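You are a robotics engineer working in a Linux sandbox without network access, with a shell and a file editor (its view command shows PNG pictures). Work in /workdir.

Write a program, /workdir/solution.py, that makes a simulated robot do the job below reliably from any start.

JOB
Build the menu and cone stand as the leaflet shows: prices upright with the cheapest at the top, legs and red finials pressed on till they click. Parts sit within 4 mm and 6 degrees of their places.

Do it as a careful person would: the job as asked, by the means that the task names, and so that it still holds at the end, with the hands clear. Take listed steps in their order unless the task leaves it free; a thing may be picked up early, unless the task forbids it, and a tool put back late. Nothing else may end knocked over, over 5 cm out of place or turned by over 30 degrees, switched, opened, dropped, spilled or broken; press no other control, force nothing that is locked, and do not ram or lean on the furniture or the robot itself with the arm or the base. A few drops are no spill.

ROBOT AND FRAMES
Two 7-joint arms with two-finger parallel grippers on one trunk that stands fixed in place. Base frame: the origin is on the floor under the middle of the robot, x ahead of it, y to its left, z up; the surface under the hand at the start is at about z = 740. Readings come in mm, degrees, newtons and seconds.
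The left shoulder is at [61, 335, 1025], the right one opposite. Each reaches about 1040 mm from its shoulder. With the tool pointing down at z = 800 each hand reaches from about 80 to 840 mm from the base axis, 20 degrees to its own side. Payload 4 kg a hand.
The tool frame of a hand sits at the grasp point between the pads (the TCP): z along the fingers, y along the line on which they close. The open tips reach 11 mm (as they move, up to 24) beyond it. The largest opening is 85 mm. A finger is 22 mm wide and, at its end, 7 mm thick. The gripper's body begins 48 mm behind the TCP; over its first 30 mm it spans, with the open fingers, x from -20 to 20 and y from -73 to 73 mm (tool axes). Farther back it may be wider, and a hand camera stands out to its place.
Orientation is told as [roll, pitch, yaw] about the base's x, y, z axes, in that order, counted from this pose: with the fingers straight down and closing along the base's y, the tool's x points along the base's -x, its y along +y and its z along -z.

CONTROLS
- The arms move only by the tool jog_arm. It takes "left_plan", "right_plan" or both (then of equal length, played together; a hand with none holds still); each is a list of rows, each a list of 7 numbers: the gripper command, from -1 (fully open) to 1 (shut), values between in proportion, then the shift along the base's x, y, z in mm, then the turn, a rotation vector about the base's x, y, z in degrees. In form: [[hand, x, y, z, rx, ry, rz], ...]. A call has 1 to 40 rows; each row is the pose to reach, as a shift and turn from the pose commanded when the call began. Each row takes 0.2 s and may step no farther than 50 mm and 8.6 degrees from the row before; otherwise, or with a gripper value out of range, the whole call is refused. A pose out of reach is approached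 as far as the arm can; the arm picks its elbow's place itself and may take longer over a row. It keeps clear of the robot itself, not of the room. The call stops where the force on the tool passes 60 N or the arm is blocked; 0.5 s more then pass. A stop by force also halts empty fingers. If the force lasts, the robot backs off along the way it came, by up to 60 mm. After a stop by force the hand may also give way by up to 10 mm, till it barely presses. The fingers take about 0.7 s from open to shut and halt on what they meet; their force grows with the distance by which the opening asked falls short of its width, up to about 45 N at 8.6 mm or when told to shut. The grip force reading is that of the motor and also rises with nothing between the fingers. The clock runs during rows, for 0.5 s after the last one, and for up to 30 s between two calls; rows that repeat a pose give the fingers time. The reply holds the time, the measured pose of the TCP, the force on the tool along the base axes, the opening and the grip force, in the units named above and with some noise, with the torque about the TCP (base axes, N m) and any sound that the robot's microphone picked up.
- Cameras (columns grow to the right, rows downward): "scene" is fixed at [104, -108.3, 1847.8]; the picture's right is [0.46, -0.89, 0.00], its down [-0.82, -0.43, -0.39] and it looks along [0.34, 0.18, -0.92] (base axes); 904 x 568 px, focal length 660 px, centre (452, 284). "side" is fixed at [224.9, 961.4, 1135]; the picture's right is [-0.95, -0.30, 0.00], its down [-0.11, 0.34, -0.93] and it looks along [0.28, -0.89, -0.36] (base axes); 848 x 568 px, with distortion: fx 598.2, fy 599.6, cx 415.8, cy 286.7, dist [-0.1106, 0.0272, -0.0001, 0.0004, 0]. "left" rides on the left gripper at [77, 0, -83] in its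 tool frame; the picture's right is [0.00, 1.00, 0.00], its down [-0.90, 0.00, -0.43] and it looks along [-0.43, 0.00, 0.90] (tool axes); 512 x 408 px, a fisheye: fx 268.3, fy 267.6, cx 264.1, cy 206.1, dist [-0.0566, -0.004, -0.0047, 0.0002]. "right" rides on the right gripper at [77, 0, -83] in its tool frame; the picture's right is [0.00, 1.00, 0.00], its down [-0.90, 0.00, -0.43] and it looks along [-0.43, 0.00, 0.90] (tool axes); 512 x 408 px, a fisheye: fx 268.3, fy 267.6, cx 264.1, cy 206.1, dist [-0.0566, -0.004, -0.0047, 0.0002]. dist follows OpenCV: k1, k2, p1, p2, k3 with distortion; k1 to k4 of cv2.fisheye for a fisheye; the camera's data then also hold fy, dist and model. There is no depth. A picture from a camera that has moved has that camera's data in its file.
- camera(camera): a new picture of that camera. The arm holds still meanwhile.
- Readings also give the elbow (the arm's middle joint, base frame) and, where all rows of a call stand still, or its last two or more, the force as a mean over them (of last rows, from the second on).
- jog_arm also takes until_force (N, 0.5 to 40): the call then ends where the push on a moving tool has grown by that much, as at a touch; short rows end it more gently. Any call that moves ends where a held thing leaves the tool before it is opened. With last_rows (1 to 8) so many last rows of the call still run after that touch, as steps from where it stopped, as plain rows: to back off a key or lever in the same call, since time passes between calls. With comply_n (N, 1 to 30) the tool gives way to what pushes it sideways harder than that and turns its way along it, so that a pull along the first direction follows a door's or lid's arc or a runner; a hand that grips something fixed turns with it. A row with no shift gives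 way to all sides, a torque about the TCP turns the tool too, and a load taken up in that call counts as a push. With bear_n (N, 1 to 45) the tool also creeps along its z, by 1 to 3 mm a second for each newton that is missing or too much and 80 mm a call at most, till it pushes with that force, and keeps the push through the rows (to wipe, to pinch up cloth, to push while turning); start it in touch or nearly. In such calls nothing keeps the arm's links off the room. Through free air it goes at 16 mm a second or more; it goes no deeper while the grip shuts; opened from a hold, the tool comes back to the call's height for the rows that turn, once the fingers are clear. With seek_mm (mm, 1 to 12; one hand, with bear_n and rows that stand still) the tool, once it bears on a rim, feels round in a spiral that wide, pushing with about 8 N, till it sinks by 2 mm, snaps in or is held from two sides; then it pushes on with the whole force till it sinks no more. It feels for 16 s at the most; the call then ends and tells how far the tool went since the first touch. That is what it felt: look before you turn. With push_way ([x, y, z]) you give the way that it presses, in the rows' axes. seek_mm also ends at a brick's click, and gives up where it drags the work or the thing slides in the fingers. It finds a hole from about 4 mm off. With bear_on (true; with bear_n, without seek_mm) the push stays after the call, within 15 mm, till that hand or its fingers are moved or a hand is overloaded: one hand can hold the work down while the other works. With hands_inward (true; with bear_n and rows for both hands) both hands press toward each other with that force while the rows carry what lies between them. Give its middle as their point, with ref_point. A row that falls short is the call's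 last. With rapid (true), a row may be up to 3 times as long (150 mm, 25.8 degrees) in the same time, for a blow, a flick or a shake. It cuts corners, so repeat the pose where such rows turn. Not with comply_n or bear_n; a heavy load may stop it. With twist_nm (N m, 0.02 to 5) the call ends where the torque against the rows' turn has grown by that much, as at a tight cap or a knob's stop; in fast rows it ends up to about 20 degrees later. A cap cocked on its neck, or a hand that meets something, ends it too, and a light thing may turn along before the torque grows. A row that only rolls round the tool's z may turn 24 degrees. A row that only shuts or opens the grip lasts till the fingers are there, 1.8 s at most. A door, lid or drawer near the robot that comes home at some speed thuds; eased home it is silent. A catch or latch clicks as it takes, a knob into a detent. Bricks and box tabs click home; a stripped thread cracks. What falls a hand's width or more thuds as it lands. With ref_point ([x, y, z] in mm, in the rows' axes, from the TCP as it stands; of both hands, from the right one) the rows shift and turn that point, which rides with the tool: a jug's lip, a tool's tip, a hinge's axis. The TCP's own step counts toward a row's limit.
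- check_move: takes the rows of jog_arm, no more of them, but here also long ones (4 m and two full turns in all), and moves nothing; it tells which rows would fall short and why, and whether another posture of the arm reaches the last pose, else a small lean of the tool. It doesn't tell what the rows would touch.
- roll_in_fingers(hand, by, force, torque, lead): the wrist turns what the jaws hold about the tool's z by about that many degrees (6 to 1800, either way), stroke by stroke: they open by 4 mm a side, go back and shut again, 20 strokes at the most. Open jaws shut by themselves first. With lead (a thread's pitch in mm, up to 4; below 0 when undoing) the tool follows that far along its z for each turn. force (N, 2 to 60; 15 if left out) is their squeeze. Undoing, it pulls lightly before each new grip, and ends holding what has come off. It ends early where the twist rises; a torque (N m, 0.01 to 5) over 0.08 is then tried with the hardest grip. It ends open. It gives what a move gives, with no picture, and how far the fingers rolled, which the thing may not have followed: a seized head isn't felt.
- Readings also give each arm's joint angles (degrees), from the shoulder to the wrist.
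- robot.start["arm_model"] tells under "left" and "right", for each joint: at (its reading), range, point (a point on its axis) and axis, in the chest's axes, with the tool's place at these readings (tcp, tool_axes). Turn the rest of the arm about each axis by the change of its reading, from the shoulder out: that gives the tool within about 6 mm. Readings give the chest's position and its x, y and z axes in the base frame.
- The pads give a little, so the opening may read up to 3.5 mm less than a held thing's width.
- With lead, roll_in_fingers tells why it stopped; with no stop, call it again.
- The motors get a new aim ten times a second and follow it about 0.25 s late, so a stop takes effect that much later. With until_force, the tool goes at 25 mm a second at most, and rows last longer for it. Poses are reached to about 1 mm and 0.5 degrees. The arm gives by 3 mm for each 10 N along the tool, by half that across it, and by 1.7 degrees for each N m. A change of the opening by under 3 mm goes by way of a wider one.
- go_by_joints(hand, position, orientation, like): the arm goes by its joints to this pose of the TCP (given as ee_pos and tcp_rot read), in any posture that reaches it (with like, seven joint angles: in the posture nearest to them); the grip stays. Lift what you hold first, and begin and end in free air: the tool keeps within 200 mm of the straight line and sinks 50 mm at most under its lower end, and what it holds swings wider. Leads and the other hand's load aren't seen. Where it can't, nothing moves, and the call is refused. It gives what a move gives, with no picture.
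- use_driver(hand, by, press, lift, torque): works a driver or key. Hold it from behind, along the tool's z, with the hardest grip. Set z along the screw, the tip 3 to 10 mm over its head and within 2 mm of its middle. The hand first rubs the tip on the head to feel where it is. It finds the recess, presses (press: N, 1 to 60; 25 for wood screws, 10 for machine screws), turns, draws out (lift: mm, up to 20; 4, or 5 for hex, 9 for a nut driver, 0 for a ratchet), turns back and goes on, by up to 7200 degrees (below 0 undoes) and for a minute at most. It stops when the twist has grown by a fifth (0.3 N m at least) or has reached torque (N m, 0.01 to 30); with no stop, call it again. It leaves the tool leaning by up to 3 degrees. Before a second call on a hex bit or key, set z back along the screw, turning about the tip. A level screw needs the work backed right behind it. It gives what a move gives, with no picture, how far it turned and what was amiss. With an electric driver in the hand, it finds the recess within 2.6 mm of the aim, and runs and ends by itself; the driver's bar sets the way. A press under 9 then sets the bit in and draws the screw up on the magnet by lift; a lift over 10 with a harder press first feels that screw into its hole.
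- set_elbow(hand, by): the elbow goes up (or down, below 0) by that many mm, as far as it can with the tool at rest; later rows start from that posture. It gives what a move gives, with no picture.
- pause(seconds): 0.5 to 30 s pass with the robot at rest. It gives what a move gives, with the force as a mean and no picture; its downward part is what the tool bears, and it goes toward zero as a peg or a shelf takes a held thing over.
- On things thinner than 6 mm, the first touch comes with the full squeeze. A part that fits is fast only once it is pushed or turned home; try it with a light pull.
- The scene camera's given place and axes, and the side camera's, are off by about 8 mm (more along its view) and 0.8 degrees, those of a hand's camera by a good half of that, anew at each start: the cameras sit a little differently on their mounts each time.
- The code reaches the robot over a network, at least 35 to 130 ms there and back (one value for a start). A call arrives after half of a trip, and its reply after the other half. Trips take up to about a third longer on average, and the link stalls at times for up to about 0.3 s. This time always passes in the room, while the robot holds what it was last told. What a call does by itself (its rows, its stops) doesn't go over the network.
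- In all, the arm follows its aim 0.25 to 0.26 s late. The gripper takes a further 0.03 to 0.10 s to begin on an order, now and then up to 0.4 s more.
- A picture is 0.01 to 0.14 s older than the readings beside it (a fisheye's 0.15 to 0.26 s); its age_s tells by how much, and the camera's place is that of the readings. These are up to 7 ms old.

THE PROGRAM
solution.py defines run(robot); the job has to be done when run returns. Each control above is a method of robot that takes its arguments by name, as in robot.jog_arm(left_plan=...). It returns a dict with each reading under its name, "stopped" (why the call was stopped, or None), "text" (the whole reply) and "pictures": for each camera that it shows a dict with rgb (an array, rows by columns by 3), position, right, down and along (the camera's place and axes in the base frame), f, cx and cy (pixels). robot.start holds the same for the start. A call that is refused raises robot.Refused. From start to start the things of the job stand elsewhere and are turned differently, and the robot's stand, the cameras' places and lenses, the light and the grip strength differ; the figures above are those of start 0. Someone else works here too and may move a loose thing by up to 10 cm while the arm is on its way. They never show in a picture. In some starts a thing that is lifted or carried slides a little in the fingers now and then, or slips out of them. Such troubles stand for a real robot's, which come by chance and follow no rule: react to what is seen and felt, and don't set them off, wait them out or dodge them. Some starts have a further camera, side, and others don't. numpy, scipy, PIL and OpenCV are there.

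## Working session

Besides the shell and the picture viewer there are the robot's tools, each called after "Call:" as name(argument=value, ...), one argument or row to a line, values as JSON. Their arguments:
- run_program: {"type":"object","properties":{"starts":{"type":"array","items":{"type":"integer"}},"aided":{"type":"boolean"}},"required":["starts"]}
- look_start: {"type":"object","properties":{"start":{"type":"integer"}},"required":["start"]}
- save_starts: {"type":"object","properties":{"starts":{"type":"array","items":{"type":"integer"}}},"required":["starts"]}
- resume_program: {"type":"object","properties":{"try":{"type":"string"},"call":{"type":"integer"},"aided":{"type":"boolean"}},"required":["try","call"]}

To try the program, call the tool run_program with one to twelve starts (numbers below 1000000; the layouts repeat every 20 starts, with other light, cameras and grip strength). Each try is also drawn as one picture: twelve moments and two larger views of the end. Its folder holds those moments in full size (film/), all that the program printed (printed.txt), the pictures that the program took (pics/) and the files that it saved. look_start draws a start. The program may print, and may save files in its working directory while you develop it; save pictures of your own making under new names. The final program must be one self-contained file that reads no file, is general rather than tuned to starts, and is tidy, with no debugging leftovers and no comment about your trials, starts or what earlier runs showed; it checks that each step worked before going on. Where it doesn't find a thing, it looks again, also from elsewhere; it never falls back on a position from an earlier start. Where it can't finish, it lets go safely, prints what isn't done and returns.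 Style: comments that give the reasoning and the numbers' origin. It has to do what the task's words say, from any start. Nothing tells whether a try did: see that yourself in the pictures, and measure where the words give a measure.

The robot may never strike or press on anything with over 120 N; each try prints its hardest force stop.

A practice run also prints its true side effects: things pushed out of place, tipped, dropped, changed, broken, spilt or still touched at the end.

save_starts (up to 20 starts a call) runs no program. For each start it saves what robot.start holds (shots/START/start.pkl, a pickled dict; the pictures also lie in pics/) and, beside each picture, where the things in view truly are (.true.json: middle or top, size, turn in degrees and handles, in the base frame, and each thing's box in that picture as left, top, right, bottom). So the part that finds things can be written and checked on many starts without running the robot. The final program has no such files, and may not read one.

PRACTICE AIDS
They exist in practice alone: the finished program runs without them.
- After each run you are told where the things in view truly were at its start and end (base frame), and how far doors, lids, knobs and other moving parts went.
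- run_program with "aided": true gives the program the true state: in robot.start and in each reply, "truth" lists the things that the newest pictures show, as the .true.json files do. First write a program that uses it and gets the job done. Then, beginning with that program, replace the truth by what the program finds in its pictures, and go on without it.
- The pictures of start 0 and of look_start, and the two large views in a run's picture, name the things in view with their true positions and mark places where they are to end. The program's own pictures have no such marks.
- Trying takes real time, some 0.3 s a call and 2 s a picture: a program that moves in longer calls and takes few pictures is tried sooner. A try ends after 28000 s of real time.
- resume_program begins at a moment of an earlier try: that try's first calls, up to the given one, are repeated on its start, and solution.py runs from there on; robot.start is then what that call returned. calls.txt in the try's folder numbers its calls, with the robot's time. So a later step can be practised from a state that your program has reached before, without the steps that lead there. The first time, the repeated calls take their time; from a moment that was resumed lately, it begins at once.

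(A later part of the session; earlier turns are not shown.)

```bash
cd /workdir; ls; ls src dev; wc -l src/*; cat dev/build.sh
```

```text
__pycache__
dev
pics
runs
shots
solution.py
src
start0
dev:
ba.py
ba2.py
build.sh
c1.pkl
c2.pkl
cache_005_start0.pkl
cache_006_start1.pkl
cache_006_start13.pkl
cache_006_start19.pkl
cache_006_start7.pkl
cache_006_start8.pkl
cache_007_start12.pkl
cache_007_start15.pkl
cache_007_start16.pkl
cache_007_start2.pkl
cache_007_start3.pkl
cache_007_start4.pkl
cache_007_start6.pkl
cache_007_start9.pkl
calls.py
col.py
common.py
crop.py
dims.py
dump.py
ed.py
holdpic.py
k0.py
lib0.py
m0r.npy
mont.py
n.sh
pics.py
rec.py
rect.py
sc0.png
sc1.png
sc2.png
sc3.png
sc4.png
shade_data.pkl
snaps_008_start0.pkl
snaps_008_start3.pkl
src_009
src_010
t.png
t0.py
t1.py
t2.png
t2.py
t3.py
t_conf.py
t_conf2.py
t_dry.py
t_faces.py
t_fall.py
t_fin.py
t_fin0.py
t_hold.py
t_hold2.py
t_kin.py
t_loc.py
t_loc2.py
t_moves.py
t_plan.py
t_rep.py
t_search.py
t_seat.py
t_short.py
t_size.py
t_slide.py
t_stock.py
t_text.py
x_drop.py
x_job.py
x_survey.py

src:
10_geometry.py
20_shapes.py
30_vision.py
40_search.py
50_kinematics.py
60_arm.py
70_grasps.py
80_bench.py
90_job.py
   168 src/10_geometry.py
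   216 src/20_shapes.py
   268 src/30_vision.py
   402 src/40_search.py
   138 src/50_kinematics.py
   268 src/60_arm.py
   264 src/70_grasps.py
   271 src/80_bench.py
   365 src/90_job.py
  2360 total
#!/bin/bash
# build.sh [extra files] : concatenates src + extras into solution.py
cd /workdir; cat src/[0-9]*.py "$@" > solution.py; python3 -m py_compile solution.py && wc -l solution.py
```

```bash
cd /workdir; cat src/10_geometry.py src/20_shapes.py
```

```text
import collections
import functools
import itertools
import math

import cv2
import numpy as np
from scipy.linalg import eigh
from scipy.sparse.csgraph import dijkstra
from scipy.spatial import KDTree
from scipy.spatial.transform import Rotation

# ======================================================================
# Poses: 4x4 matrices in mm; angles in degrees
# ======================================================================

TABLE_Z = 740.0
TOOL_DOWN = np.diag([-1.0, 1.0, -1.0])      # the tool's axes at roll = pitch = yaw = 0
X, Y, Z = np.eye(3)                         # the axes of a part or of the tool
UP = np.array([0.0, 0.0, 1.0])


def turn(vector):
    """Rotation matrix of a rotation vector."""
    return Rotation.from_rotvec(np.asarray(vector, float), degrees=True).as_matrix()


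def turn_of(matrix):
    """Rotation vector of a rotation matrix."""
    return Rotation.from_matrix(matrix).as_rotvec(degrees=True)


def pose(place=(0, 0, 0), axes=None):
    T = np.eye(4)
    T[:3, 3] = place
    if axes is not None:
        T[:3, :3] = axes
    return T


def yawed(place, yaw):
    return pose(place, turn([0, 0, yaw]))


def inverse(T):
    return pose(-T[:3, :3].T @ T[:3, 3], T[:3, :3].T)


def carry(T, points):
    return np.asarray(points, float) @ T[:3, :3].T + T[:3, 3]


def shifted(T, shift):
    return pose(T[:3, 3] + shift, T[:3, :3])


def turned(T, vector, about):
    """T turned by a rotation vector about a point, both in the base frame."""
    R = turn(vector)
    return pose(about + R @ (T[:3, 3] - about), R @ T[:3, :3])


def gap(A, B):
    """Distance and angle between two poses."""
    return (float(np.linalg.norm(A[:3, 3] - B[:3, 3])),
            float(np.linalg.norm(turn_of(A[:3, :3] @ B[:3, :3].T))))


def between(A, B, share):
    return pose(A[:3, 3] + share * (B[:3, 3] - A[:3, 3]), turn(share * turn_of(B[:3, :3] @ A[:3, :3].T)) @ A[:3, :3])


def unit(v):
    v = np.asarray(v, float)
    return v / (np.linalg.norm(v, axis=-1, keepdims=True) + 1e-12)


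def angle_between(a, b):
    return math.degrees(math.acos(np.clip(unit(a) @ unit(b), -1, 1)))


def heading(v):
    return math.degrees(math.atan2(v[1], v[0]))


def level(azimuth):
    """The level unit vector of that heading."""
    return np.array([math.cos(math.radians(azimuth)), math.sin(math.radians(azimuth)), 0.0])


class Boxes:
    """A set of oriented boxes, for asking what hides a point and what is near it."""

    def __init__(self, centres=(), axes=(), halves=()):
        self.centres = np.array(centres, float).reshape(-1, 3)
        self.axes = np.array(axes, float).reshape(-1, 3, 3)
        self.halves = np.array(halves, float).reshape(-1, 3)

    @staticmethod
    def spanning(*spans):
        """Upright boxes, each given as (x0, x1, y0, y1, z0, z1)."""
        s = np.array(spans, float).reshape(-1, 3, 2)
        return Boxes(s.mean(2), [np.eye(3)] * len(s), abs(s[..., 1] - s[..., 0]) / 2)

    @staticmethod
    def union(sets):
        sets = [Boxes()] + list(sets)
        return Boxes(*(np.concatenate([getattr(b, name) for b in sets])
                       for name in ("centres", "axes", "halves")))

    def at(self, T):
        return Boxes(carry(T, self.centres), T[:3, :3] @ self.axes, self.halves)

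    def grown(self, by):
        return Boxes(self.centres, self.axes, self.halves + by)

    def depths(self, eye, rays):
        """How far each ray runs from the eye before it meets a box."""
        best = np.full(len(rays), np.inf)
        for centre, axes, half in zip(self.centres, self.axes, self.halves):
            way = axes.T @ rays.T + 1e-9
            passing, span = ((centre - eye) @ axes)[:, None] / way, half[:, None] / abs(way)
            enter = np.maximum((passing - span).max(0), 0)
            np.minimum(best, enter, out=best, where=enter < (passing + span).min(0))
        return best

    def hide(self, points, eye):
        """Which points have a box between them and the eye."""
        if not len(points):
            return np.zeros(0, bool)
        # Only boxes near the bundle of sight lines need the exact test.
        middle = points.mean(0)
        sight = eye - middle
        share = ((self.centres - middle) @ sight / (sight @ sight)).clip(0, 1)
        near = (np.linalg.norm(self.centres - middle - share[:, None] * sight, axis=1)
                < np.linalg.norm(self.halves, axis=1) + np.linalg.norm(points - middle, axis=1).max())
        near = Boxes(self.centres[near], self.axes[near], self.halves[near])
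        return near.depths(eye, unit(points - eye)) < np.linalg.norm(points - eye, axis=1)

    def clearance(self, balls, within):
        """How far each ball (x, y, z, radius) is from the nearest box, capped at `within`."""
        order = np.argsort(balls[:, 2] - balls[:, 3])
        points, radii = balls[order, :3], balls[order, 3]
        extent = np.einsum("bij,bj->bi", abs(self.axes), self.halves) + within
        # Most balls are far above most boxes, so each box only meets those that hang low enough.
        counts = np.searchsorted(points[:, 2] - radii, self.centres[:, 2] + extent[:, 2])
        low = np.minimum.accumulate(points - radii[:, None])[counts - 1]
        high = np.maximum.accumulate(points + radii[:, None])[counts - 1]
        near = (counts > 0) & ((self.centres + extent > low) & (self.centres - extent < high)).all(1)
        best = np.full(len(balls), float(within))
        for centre, axes, half, n in zip(self.centres[near], self.axes[near], self.halves[near], counts[near]):
            out = abs((points[:n] - centre) @ axes) - half
            deepest = np.maximum(np.maximum(out[:, 0], out[:, 1]), out[:, 2])
            np.maximum(out, 0, out=out)
            apart = np.sqrt(np.einsum("ni,ni->n", out, out)) + np.minimum(deepest, 0) - radii[:n]
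            np.minimum(best[:n], apart, out=best[:n])
        return best[np.argsort(order)]

    def skin(self, step):
        """Points on the boxes' faces, at most `step` apart."""
        found = []
        for centre, axes, half in zip(self.centres, self.axes, self.halves):
            ticks = [np.linspace(-1, 1, int(np.ceil(2 * h / step)) + 1) for h in half]
            grid = np.stack(np.meshgrid(*ticks), -1).reshape(-1, 3)
            found.append(centre + (grid[abs(grid).max(1) == 1] * half) @ axes.T)
        return np.concatenate(found)


# ======================================================================
# The kit. Sizes were measured in calibrated hand-camera pictures.
# Each part's frame has z up as the part sits in the finished stand.
# ======================================================================

class Shape:
    """A part as the camera sees it (its edges) and as the hand meets it (its boxes)."""

    def __init__(self):
        self.lines, self.rounds, self.holes, self.balls = [], [], [], []
        self.solid = Boxes()        # holds the whole part
        self.core = Boxes()         # lies wholly inside it, to tell its own hidden edges

    def block(self, *span, edges=True):
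        box = Boxes.spanning(span)
        self.solid = Boxes.union([self.solid, box])
        self.core = Boxes.union([self.core, box.grown(-0.3)])
        if edges:
            self.frame(*span)
        return self

    def frame(self, x0, x1, y0, y1, z0, z1):
        for z in (z0, z1):
            self.rim(x0, x1, y0, y1, z)
        for x, y in itertools.product((x0, x1), (y0, y1)):
            self.line((x, y, z0), (x, y, z1))
        return self

    def rim(self, x0, x1, y0, y1, z):
        return self.line((x0, y0, z), (x1, y0, z), (x1, y1, z), (x0, y1, z), (x0, y0, z))

    def line(self, *corners):
        self.lines += [np.array(pair, float) for pair in zip(corners, corners[1:])]
        return self

    def round(self, x, y, z0, z1, r0, r1=None):
        """A cylinder or cone along z."""
        r1 = r0 if r1 is None else r1
        self.rounds.append((x, y, z0, z1, r0, r1))
        count = 1 if r0 == r1 else 6
        zs, rs = np.linspace(z0, z1, count + 1), np.linspace(r0, r1, count + 1)
        for i in range(count):
            outer, inner = max(rs[i:i + 2]), 0.69 * min(rs[i:i + 2])
            self.solid = Boxes.union([self.solid, Boxes.spanning(
                (x - outer, x + outer, y - outer, y + outer, zs[i], zs[i + 1]))])
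            self.core = Boxes.union([self.core, Boxes.spanning(
                (x - inner, x + inner, y - inner, y + inner, zs[i] + 0.3, zs[i + 1] - 0.3))])
        return self

    def hole(self, x, y, z, r):
        self.holes.append((x, y, z, r))
        return self

    def ball(self, z, r):
        self.balls.append((z, r))
        self.solid = Boxes.union([self.solid, Boxes.spanning((-r, r, -r, r, z - r, z + r))])
        self.core = Boxes.union([self.core, Boxes([z * UP], [np.eye(3)], [0.55 * r] * 3)])
        return self

    def skin(self):
        return self.solid.skin(20)

    def outline(self, eye, step):
        """Points about `step` apart on the edges and outlines seen from `eye` (part frame).

        Returns the points, their tangents and the number of the edge each lies on.
        """
        pieces = []

        def straight(a, b):
            length = np.linalg.norm(b - a)
            count = max(2, int(length / step))
            # Corners are left out: there the picture's edge is rounded off.
            share = np.linspace(0, 1, count)[:, None] * 0.9 + 0.05 if length > 30 else \
                (np.arange(count)[:, None] + 1) / (count + 1)
            pieces.append((a + share * (b - a), np.tile(unit(b - a), (count, 1))))

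        def circle(centre, r, u, v, keep=None):
            phi = np.linspace(0, 2 * np.pi, max(12, int(9 * r / step)), endpoint=False)[:, None]
            out, along = np.cos(phi) * u + np.sin(phi) * v, np.cos(phi) * v - np.sin(phi) * u
            points = centre + r * out
            shown = slice(None) if keep is None else keep(points, out)
            pieces.append((points[shown], along[shown]))

        for a, b in self.lines:
            straight(a, b)
        for x, y, z, r in self.holes:
            circle(np.array([x, y, z]), r, X, Y)
        for x, y, z0, z1, r0, r1 in self.rounds:
            slope = (r1 - r0) / (z1 - z0)
            for z, r, cap_seen in ((z0, r0, eye[2] < z0), (z1, r1, eye[2] > z1)):
                circle(np.array([x, y, z]), r, X, Y, lambda p, out: cap_seen | (
                    ((eye - p) * (out - slope * UP)).sum(1) > 0))
            # The outline is where the wall's normal stands square to the line of sight.
            aside = np.array([eye[0] - x, eye[1] - y, 0])
            cosine = (r0 + slope * (eye[2] - z0)) / (np.linalg.norm(aside) + 1e-9)
            for side in (-1, 1):
                if abs(cosine) < 1:
                    out = level(heading(aside) + side * math.degrees(math.acos(cosine)))
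                    straight(np.array([x, y, z0]) + r0 * out, np.array([x, y, z1]) + r1 * out)
                else:
                    pieces.append((np.zeros((0, 3)),) * 2)
        for z, r in self.balls:
            sight = eye - z * UP
            near = r / np.linalg.norm(sight)
            u = unit(np.cross(sight, [0.3, 0.9, 0.1]))
            circle(z * UP + r * near * unit(sight), r * math.sqrt(1 - near ** 2), u, np.cross(unit(sight), u))
        points, tangents = (np.concatenate(column) for column in zip(*pieces))
        edges = np.concatenate([np.full(len(p), i) for i, (p, _) in enumerate(pieces)])
        seen = ~self.core.hide(points, eye)
        return points[seen], tangents[seen], edges[seen]


FOOT_TOP = 34.0
SOCKET_X, SOCKET_Y = 105.0, 52.0        # the posts' sockets, in the foot's frame
PEG_X, PEG_Y = 116.0, -42.0             # the legs' pegs; the trough's recess lies between them
PEG = 12.5
RECESS_DEPTH = 4.0
POST_TOP = 175.7                        # the post's upper shoulder, from its lower one
TENON = 26.0
PIN = 30.2
GROOVE_END = 42.0
SLAT_HEIGHT = 22.0
RAIL_HEIGHT = 15.5
LEG_TOP = 49.5
LEG_PIN = 12.2
CONE_HOLE_X = 68.0
CONE_LENGTH = 115.0
CONE_RADII = 5.0, 28.0


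def make_shapes():
    """Outer edges are given 0.2 mm inside the faces, where their rounding makes them appear."""
    foot = Shape().block(-134.8, 134.8, -79.8, 79.8, 0, FOOT_TOP - 0.7)
    foot.rim(-91.3, 91.3, PEG_Y - 25.5, PEG_Y + 25.5, FOOT_TOP - 0.5)
    for s in (-1, 1):
        foot.rim(s * SOCKET_X - 10.5, s * SOCKET_X + 10.5, SOCKET_Y - 8.5, SOCKET_Y + 8.5, FOOT_TOP - 0.5)
        foot.round(s * PEG_X, PEG_Y, FOOT_TOP - 0.5, FOOT_TOP + PEG, 3.7)

    # The post's groove opens toward its +x.
    w = 14.8
    post = Shape().block(-9.8, 9.8, -8, 8, -TENON, 0).round(0, 0, POST_TOP, POST_TOP + PIN, 4.4)
    post.block(-w, w, -w, w, 0, GROOVE_END, edges=False).block(-w, 7, -w, w, 0, POST_TOP, edges=False)
    post.rim(-w, w, -w, w, 0).line((w, -7, GROOVE_END), (w, 7, GROOVE_END))
    post.line((-w, -w, POST_TOP), (-w, w, POST_TOP)).line((7, -7, POST_TOP), (7, 7, POST_TOP))
    for s in (-1, 1):
        post.block(-w, w, 7 * s, w * s, 0, POST_TOP, edges=False)
        post.line((-w, w * s, 0), (-w, w * s, POST_TOP), (w, w * s, POST_TOP), (w, w * s, 0))
        post.line((w, 7 * s, GROOVE_END), (w, 7 * s, POST_TOP), (7, 7 * s, POST_TOP))

    slat = Shape().block(-96.3, 96.3, -5.8, 5.8, 0.2, SLAT_HEIGHT - 0.2)

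    top_rail = Shape().block(-121.8, 121.8, -14.8, 14.8, 0.2, RAIL_HEIGHT)
    top_rail.block(-74.6, 74.6, -5.2, 5.2, RAIL_HEIGHT, 55.8)
    cone_rail = Shape().block(-132, 132, -28, 28, 0.2, 15)
    for s in (-1, 1):
        top_rail.hole(s * SOCKET_X, 0, RAIL_HEIGHT, 5.5)
        cone_rail.hole(s * PEG_X, 0, 15, 4.2)
    for x in (-CONE_HOLE_X, 0, CONE_HOLE_X):
        cone_rail.hole(x, 0, 15, 18.6)

    # Of the trough only the rolled rim is a clean edge.
    trough = Shape().block(-90, 90, -24, 24, 0, 16.4, edges=False)
    for s in (-1, 1):
        trough.line((-85, 24.1 * s, 16.4), (85, 24.1 * s, 16.4)).line((90.1 * s, -20, 16.4), (90.1 * s, 20, 16.4))

    leg = Shape().round(0, 0, 0.3, LEG_TOP, 12).round(0, 0, LEG_TOP, LEG_TOP + LEG_PIN, 3.7)
    finial = Shape().ball(12.5, 12.8)
    cone = Shape().round(0, 0, 0, CONE_LENGTH, *CONE_RADII)

    # The leaflet is an A3 board that leans back by 30 degrees; its frame lies in the board,
    # at the middle of its lower edge. A prop stands behind it.
    leaflet = Shape().block(0, 3, -210, 210, 0, 300, edges=False)
    leaflet.line((0, -210, 300), (0, -210, 0), (0, 210, 0), (0, 210, 300), (0, -210, 300))
    leaflet.solid = Boxes.union([leaflet.solid, Boxes.spanning((0, 190, -210, 210, -8, 10)).at(
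        pose(axes=turn([0, -30, 0])))])
    return {"leaflet": leaflet, "foot": foot, "post": post, "slat": slat, "top rail": top_rail,
            "cone rail": cone_rail, "trough": trough, "leg": leg, "finial": finial, "cone": cone}


SHAPES = make_shapes()

# What is always there: the table, level with the robot's plate, and on that its mast and shoulders.
TRUNK = Boxes.spanning((-40, 30, -35, 35, TABLE_Z, 1900), (10, 110, 280, 390, TABLE_Z, 1070),
                       (10, 110, -390, -280, TABLE_Z, 1070))
FIXTURES = Boxes.union([Boxes.spanning((-100, 1500, -1500, 1500, 600, TABLE_Z)), TRUNK])


# ----------------------------------------------------------------------
# The hand, in the tool frame
# ----------------------------------------------------------------------

def tip_reach(opening):
    """How far the fingertips stand beyond the TCP: 11 mm open, 24 shut, on a 57 mm link."""
    return math.sqrt(57.15 ** 2 - (opening / 2 - 4.9) ** 2) - 32.7


def finger_boxes(opening):
    """The pads, and the links that carry them."""
    y, tip = opening / 2, tip_reach(opening)
    spans = []
    for s in (-1, 1):
        spans += [(-11, 11, s * y, s * (y + 7.5), tip - 38, tip),
                  (-14, 14, s * (y + 1), s * (y + 14), tip - 46, tip - 27),
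                  (-20, 20, s * (y + 1), s * (y + 31), tip - 66, tip - 38),
                  (-20, 20, 0, s * (55 + 0.22 * opening), -85, tip - 62)]
    return Boxes.spanning(*spans, (-38, 38, -40, 40, -145, -62))


def hand_boxes(opening):
    """The fingers, the body with the wrist behind it, the camera and the wrist's housing."""
    return Boxes.union([finger_boxes(opening), Boxes.spanning(
        (-52, 48, -48, 48, -360, -88), (40, 108, -25, 25, -122, -72), (20, 78, -58, 58, -198, -138))])
```

```bash
cd /workdir; cat src/30_vision.py
```

```text
# ======================================================================
# Pictures, and fitting the parts' shapes to their edges
# ======================================================================

# Shades, as mean and spread of (ln R/G, ln B/G, mean ln level) less the table cloth's own.
# Taking the cloth as the reference cancels the camera's colour cast and exposure.
SHADES = {
    "cloth": ((0.0, 0.0, -0.05), (0.05, 0.05, 0.40)),
    "white": ((0.11, 0.09, 0.80), (0.05, 0.06, 0.28)),
    "yellow": ((0.22, -0.72, 0.45), (0.08, 0.15, 0.30)),
    "orange": ((0.52, -0.45, 0.30), (0.07, 0.09, 0.30)),
    "purple": ((0.34, 0.55, 0.10), (0.08, 0.10, 0.35)),
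    "brown": ((0.35, -0.05, -0.15), (0.07, 0.07, 0.30)),
    "pink": ((0.42, 0.15, 0.60), (0.07, 0.05, 0.28)),
    "blue": ((0.04, 0.31, -0.15), (0.06, 0.08, 0.35)),
    "beech": ((0.32, -0.22, 0.42), (0.06, 0.06, 0.26)),
    "red": ((0.87, 0.04, 0.10), (0.16, 0.07, 0.40)),
}
SHADE_STEP = np.float32([0.025, 0.025, 0.1])


def shade_table():
    """Over a grid of colours: how likely each is of each shade, from 0 to 255.

    A face turned from the light is much darker than the top, and there as in glare the hue pales.
    """
    grid = np.stack(np.meshgrid(*(np.arange(-n, n + 1) for n in (60, 60, 20)), indexing="ij"), -1) * SHADE_STEP
    odds = np.zeros(grid.shape[:3] + (len(SHADES),), np.float32)
    for i, ((red, blue, light), spread) in enumerate(SHADES.values()):
        for share, hue, lighter in ((1, 1, 0), (0.3, 0.85, -0.8), (0.12, 0.72, 0.2)):
            off = (grid - np.float32([hue * red, hue * blue, light + lighter])) / np.float32(spread)
            odds[..., i] += share * (1 + (off ** 2).sum(-1) / 8) ** -5.5
    return np.uint8(odds * (255 / (odds.sum(-1, keepdims=True) + 0.002)))


SHADE_TABLE = shade_table()


def shade_numbers(names):
    return [list(SHADES).index(name) for name in names]


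class Mount:
    """How a camera truly sits against the place it reports (6 numbers, in its own axes)."""

    def __init__(self, spread_mm, spread_deg):
        self.spread = np.array([spread_mm] * 3 + [spread_deg] * 3)
        self.change = np.zeros(6)
        self.T = np.eye(4)
        self.cloth = None       # the table cloth's shade in this camera

    def move(self, step):
        self.change += step
        self.T = pose(self.change[:3], turn(self.change[3:]))


class View:
    """One picture. For a hand camera, `hand` gives the gripper's boxes in the base frame."""

    def __init__(self, picture, mount, hand=None):
        self.mount, self.hand = mount, hand or Boxes()
        u, _, v = np.linalg.svd(np.array([picture["right"], picture["down"], picture["along"]], float).T)
        self.reported = pose(picture["position"], u @ v)
        self.focal = np.array([picture["f"], picture.get("fy", picture["f"])], float)
        self.centre = np.array([picture["cx"], picture["cy"]], float)
        self.fisheye = picture.get("model") == "fisheye"
        self.dist = np.array(picture.get("dist", [0] * 5), float)
        self.rgb = np.asarray(picture["rgb"])
        # Colour differences count double, as dark wood on the green cloth differs in little else.
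        self.tones = cv2.cvtColor(self.rgb.astype(np.float32), cv2.COLOR_RGB2YCrCb) * np.float32([1, 2, 2])
        self.usable = np.zeros(self.rgb.shape[:2], np.uint8)
        self.usable[3:-3, 3:-3] = 1
        if self.fisheye:    # the picture's corners are black beyond 262 px from its middle
            rows, columns = np.indices(self.usable.shape)
            self.usable[np.hypot(columns - self.centre[0], rows - self.centre[1]) > 250] = 0

    @property
    def T(self):
        return self.reported @ self.mount.T

    def project(self, points):
        T = self.T
        p = (points - T[:3, 3]) @ T[:3, :3]
        r = np.hypot(p[..., 0], p[..., 1]) + 1e-9
        k = self.dist
        if self.fisheye:
            t = np.minimum(np.arctan2(r, p[..., 2]), 1.4)
            scale = t * (1 + t ** 2 * (k[0] + t ** 2 * (k[1] + t ** 2 * (k[2] + t ** 2 * k[3])))) / r
        else:
            t = np.minimum(r / np.maximum(p[..., 2], 1e-6), 1.5)
            scale = t * (1 + t ** 2 * (k[0] + t ** 2 * (k[1] + t ** 2 * k[4]))) / r
        return p[..., :2] * scale[..., None] * self.focal + self.centre

    def rays(self, pixels):
        K = np.array([[self.focal[0], 0, self.centre[0]], [0, self.focal[1], self.centre[1]], [0, 0, 1]])
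        undo = cv2.fisheye.undistortPoints if self.fisheye else cv2.undistortPoints
        flat = undo(np.asarray(pixels, float).reshape(-1, 1, 2), K, self.dist).reshape(-1, 2)
        return unit(np.c_[flat, np.ones(len(flat))]) @ self.T[:3, :3].T

    @staticmethod
    def inside(pixels, mask):
        height, width = mask.shape
        u, v = np.rint(pixels[..., 0]).astype(int), np.rint(pixels[..., 1]).astype(int)
        return mask[np.clip(v, 0, height - 1), np.clip(u, 0, width - 1)] > 0

    def shows(self, points, others=None):
        """The points' pixels, and which of them neither the hand nor those boxes hide."""
        pixels = self.project(points)
        seen = self.inside(pixels, self.usable)
        seen[seen] = ~Boxes.union([self.hand, others or Boxes()]).hide(points[seen], self.T[:3, 3])
        return pixels, seen

    def clear(self):
        """1 where the picture doesn't show the gripper."""
        height, width = self.usable.shape
        pixels = np.stack(np.meshgrid(np.arange(2, width, 4), np.arange(2, height, 4)), -1)
        hidden = np.isfinite(self.hand.depths(self.T[:3, 3], self.rays(pixels))).reshape(pixels.shape[:2])
        return self.usable * (cv2.resize(hidden.astype(np.float32), (width, height)) < 0.1)

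    def shades(self):
        """How likely each pixel is to be of each shade: (rows, columns, shades)."""
        logs = np.log(cv2.GaussianBlur(self.rgb.astype(np.float32), (0, 0), 0.6) + 8)
        shade = np.stack([logs[..., 0] - logs[..., 1], logs[..., 2] - logs[..., 1], logs.mean(2)], -1)
        # The cloth is the commonest hue on the table's plane within the arms' reach.
        grid = np.stack(np.meshgrid(np.arange(300, 800, 12.0), np.arange(-480, 400, 12.0), [TABLE_Z]), -1)
        pixels, seen = self.shows(grid.reshape(-1, 3))
        samples = shade[pixels[seen, 1].astype(int), pixels[seen, 0].astype(int)]
        if self.mount.cloth is None:
            alike = np.linalg.norm(samples[::5, None, :2] - samples[None, ::2, :2], axis=2) < 0.04
            self.mount.cloth = samples[::5][alike.sum(1).argmax()]
        cloth = samples[np.linalg.norm(samples[:, :2] - self.mount.cloth[:2], axis=1) < 0.07]
        if len(cloth) > 200:
            self.mount.cloth = np.median(cloth, 0)
        half = np.array(SHADE_TABLE.shape[:3]) // 2
        cell = np.rint((shade - self.mount.cloth) / SHADE_STEP).astype(int).clip(-half, half) + half
        return SHADE_TABLE[cell[..., 0], cell[..., 1], cell[..., 2]]

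    def edge_samples(self, shape, T, others, sharp=True):
        """The part's edge points that this picture should show.

        Returns their places, their pixels, the edges' normals in the picture, how far
        each moves along that normal per mm of shift (a row of 3), and their edge numbers.
        """
        eye = self.T[:3, 3]
        local_eye = carry(inverse(T), eye)
        step = np.clip(4 * np.linalg.norm(local_eye) / self.focal[0], 2, 6)
        points, tangents, edges = shape.outline(local_eye, step)
        points, tangents = carry(T, points), tangents @ T[:3, :3].T
        pixels, keep = self.shows(points, others)
        points, tangents, edges, pixels = points[keep], tangents[keep], edges[keep], pixels[keep]
        slopes = np.stack([self.project(points + 0.1 * e) - pixels for e in np.eye(3)], -1) / 0.1
        along = unit(np.einsum("nij,nj->ni", slopes, tangents))
        normals = along[:, ::-1] * [1, -1]
        keep = abs((tangents * unit(points - eye)).sum(1)) < 0.989       # not seen end-on
        if sharp:       # two edges within 2.5 px blur into one that lies between them
            i, j = KDTree(pixels).query_pairs(3.8, output_type="ndarray").T
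            across = abs(((pixels[i] - pixels[j]) * normals[i]).sum(1))
            crowded = (across < 2.5) & (across > 0.6) & (abs((along[i] * along[j]).sum(1)) > 0.9) & (edges[i] != edges[j])
            keep[i[crowded]] = keep[j[crowded]] = False
        return (points[keep], pixels[keep], normals[keep],
                np.einsum("ni,nij->nj", normals, slopes)[keep], edges[keep])

    def edges_across(self, pixels, normals, reach):
        """The picture's edges on each normal, within `reach` px: their offsets and strengths (0..1)."""
        ticks = np.arange(-reach - 1.5, reach + 1.6, 0.5)
        profile = 0
        for side in (-1.2, 0, 1.2):
            at = (pixels + side * normals[:, ::-1] * [1, -1])[:, None] + ticks[:, None] * normals[:, None]
            at = at.astype(np.float32)
            profile = profile + cv2.remap(self.tones, at[..., 0], at[..., 1], cv2.INTER_CUBIC,
                                          borderMode=cv2.BORDER_REPLICATE) / 3
        slope = np.linalg.norm(profile[:, 3:] - profile[:, :-3], axis=2)
        light = profile[:, 1:-2, 0] + 40
        before, here, after = slope[:, :-2], slope[:, 1:-1], slope[:, 2:]
        peak = (here > before) & (here >= after)
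        offsets = (ticks[2:-3] + 0.25) + 0.25 * (after - before) / np.maximum(2 * here - before - after, 1e-6)
        # The camera's sharpening puts a faint echo beside each strong edge.
        peak &= here > 0.35 * cv2.dilate(here, np.ones((1, 13), np.uint8))
        contrast = here / light[:, 1:-1]
        strength = np.where(peak, contrast ** 2 / (contrast ** 2 + 0.11 ** 2), 0)
        best = np.argsort(-strength, axis=1)[:, :5]
        return np.take_along_axis(offsets * peak, best, 1), np.take_along_axis(strength, best, 1)


class Guess:
    """A part's pose under fitting. It may shift and turn about the axes of `frame`, by about `spread`."""

    def __init__(self, shape, T, frame, spread, others=None):
        self.shape, self.first, self.T, self.frame = shape, T, T, frame
        self.spread, self.others = np.array(spread, float), others or Boxes()
        self.change = np.zeros(6)
        self.support = 0.0      # the share of its expected edge points that the pictures show
        self.firmness = 0.0     # the same for its weakest direction: a slat's sides fit also when its ends don't
        self.count = 0

    @property
    def sure(self):
        """A right fit is firm by 0.32 or more even in dim light, one caught on wrong edges by under 0.25.

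        Only a post's ends, beech against beech, can be fainter; its sides then have to be very clear.
        """
        return self.firmness > (0.15 if self.support > 0.6 else 0.28)

    @property
    def evidence(self):
        """Edges shown less edges missed. Unlike their share, this doesn't favour a side with few edges."""
        return self.count * (self.support - 0.35)

    def move(self, step):
        self.change += step
        self.T = self.frame @ pose(self.change[:3], turn(self.change[3:])) @ inverse(self.frame) @ self.first


def lever(slopes, points, frame):
    """How edge points move in the picture for shifts along, and turns about, the frame's axes."""
    return np.c_[slopes @ frame[:3, :3], np.radians(np.cross(points - frame[:3, 3], slopes) @ frame[:3, :3])]


def fit(guesses, views, blur=3.0, mounts=()):
    """Move the guesses (and those mounts) till their edges lie on the pictures' edges.

    Each edge point is drawn toward the picture's edges near it, weighted by their strength
    and by a bell whose width shrinks from `blur` px, the error allowed at the outset, to 0.5 px.
    """
    movers = list(guesses) + list(mounts)
    size = 6 * len(movers)
    spread = np.concatenate([m.spread for m in movers])
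    showing = [[view for view in views if view.shows(carry(g.T, g.shape.skin), g.others)[1].any()] for g in guesses]
    widths = [blur]
    while widths[-1] > 0.5:
        widths.append(max(0.5, widths[-1] * 0.62))
    for width in widths + [0.5]:
        blocks = []
        for i, guess in enumerate(guesses):
            for view in showing[i]:
                points, pixels, normals, slopes, _ = view.edge_samples(guess.shape, guess.T, guess.others, width < 0.9)
                if not len(points):
                    continue
                rows = np.zeros((len(points), size))
                rows[:, 6 * i:6 * i + 6] = lever(slopes, points, guess.frame @ pose(guess.change[:3]))
                if view.mount in movers:
                    j = 6 * movers.index(view.mount)
                    rows[:, j:j + 6] = -lever(slopes, points, view.T)
                blocks.append((rows, *view.edges_across(pixels, normals, math.ceil(2.5 * width + 1)),
                               np.full(len(points), i)))
        if not blocks:
            return
        rows, offsets, strengths, owner = (np.concatenate(column) for column in zip(*blocks))
        now = np.concatenate([mover.change for mover in movers])
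        step = np.zeros(size)
        for _ in range(6):
            bell = strengths * np.exp(-0.5 * ((offsets - (rows @ step)[:, None]) / width) ** 2)
            weights = bell / (bell.sum(1, keepdims=True) + 0.15)
            # Neighbouring points err together, so each counts as good to twice the bell's width.
            normal = (rows.T * weights.sum(1)) @ rows / (2 * width) ** 2 + np.diag(spread ** -2.0)
            step = np.linalg.solve(normal, rows.T @ (weights * offsets).sum(1) / (2 * width) ** 2 - now / spread ** 2)
        for i, mover in enumerate(movers):
            mover.move(step[6 * i:6 * i + 6])
    shown = (strengths * (abs(offsets - (rows @ step)[:, None]) < 0.9)).max(1)
    for i, guess in enumerate(guesses):
        guess.count = int((owner == i).sum())
        guess.support = float(shown[owner == i].sum() / (guess.count + 3))
        own, prior = rows[owner == i, 6 * i:6 * i + 6], np.diag(guess.spread ** -2.0)
        if guess.count:
            guess.firmness = float(eigh((own.T * shown[owner == i]) @ own + prior, own.T @ own + prior)[0][0])
```

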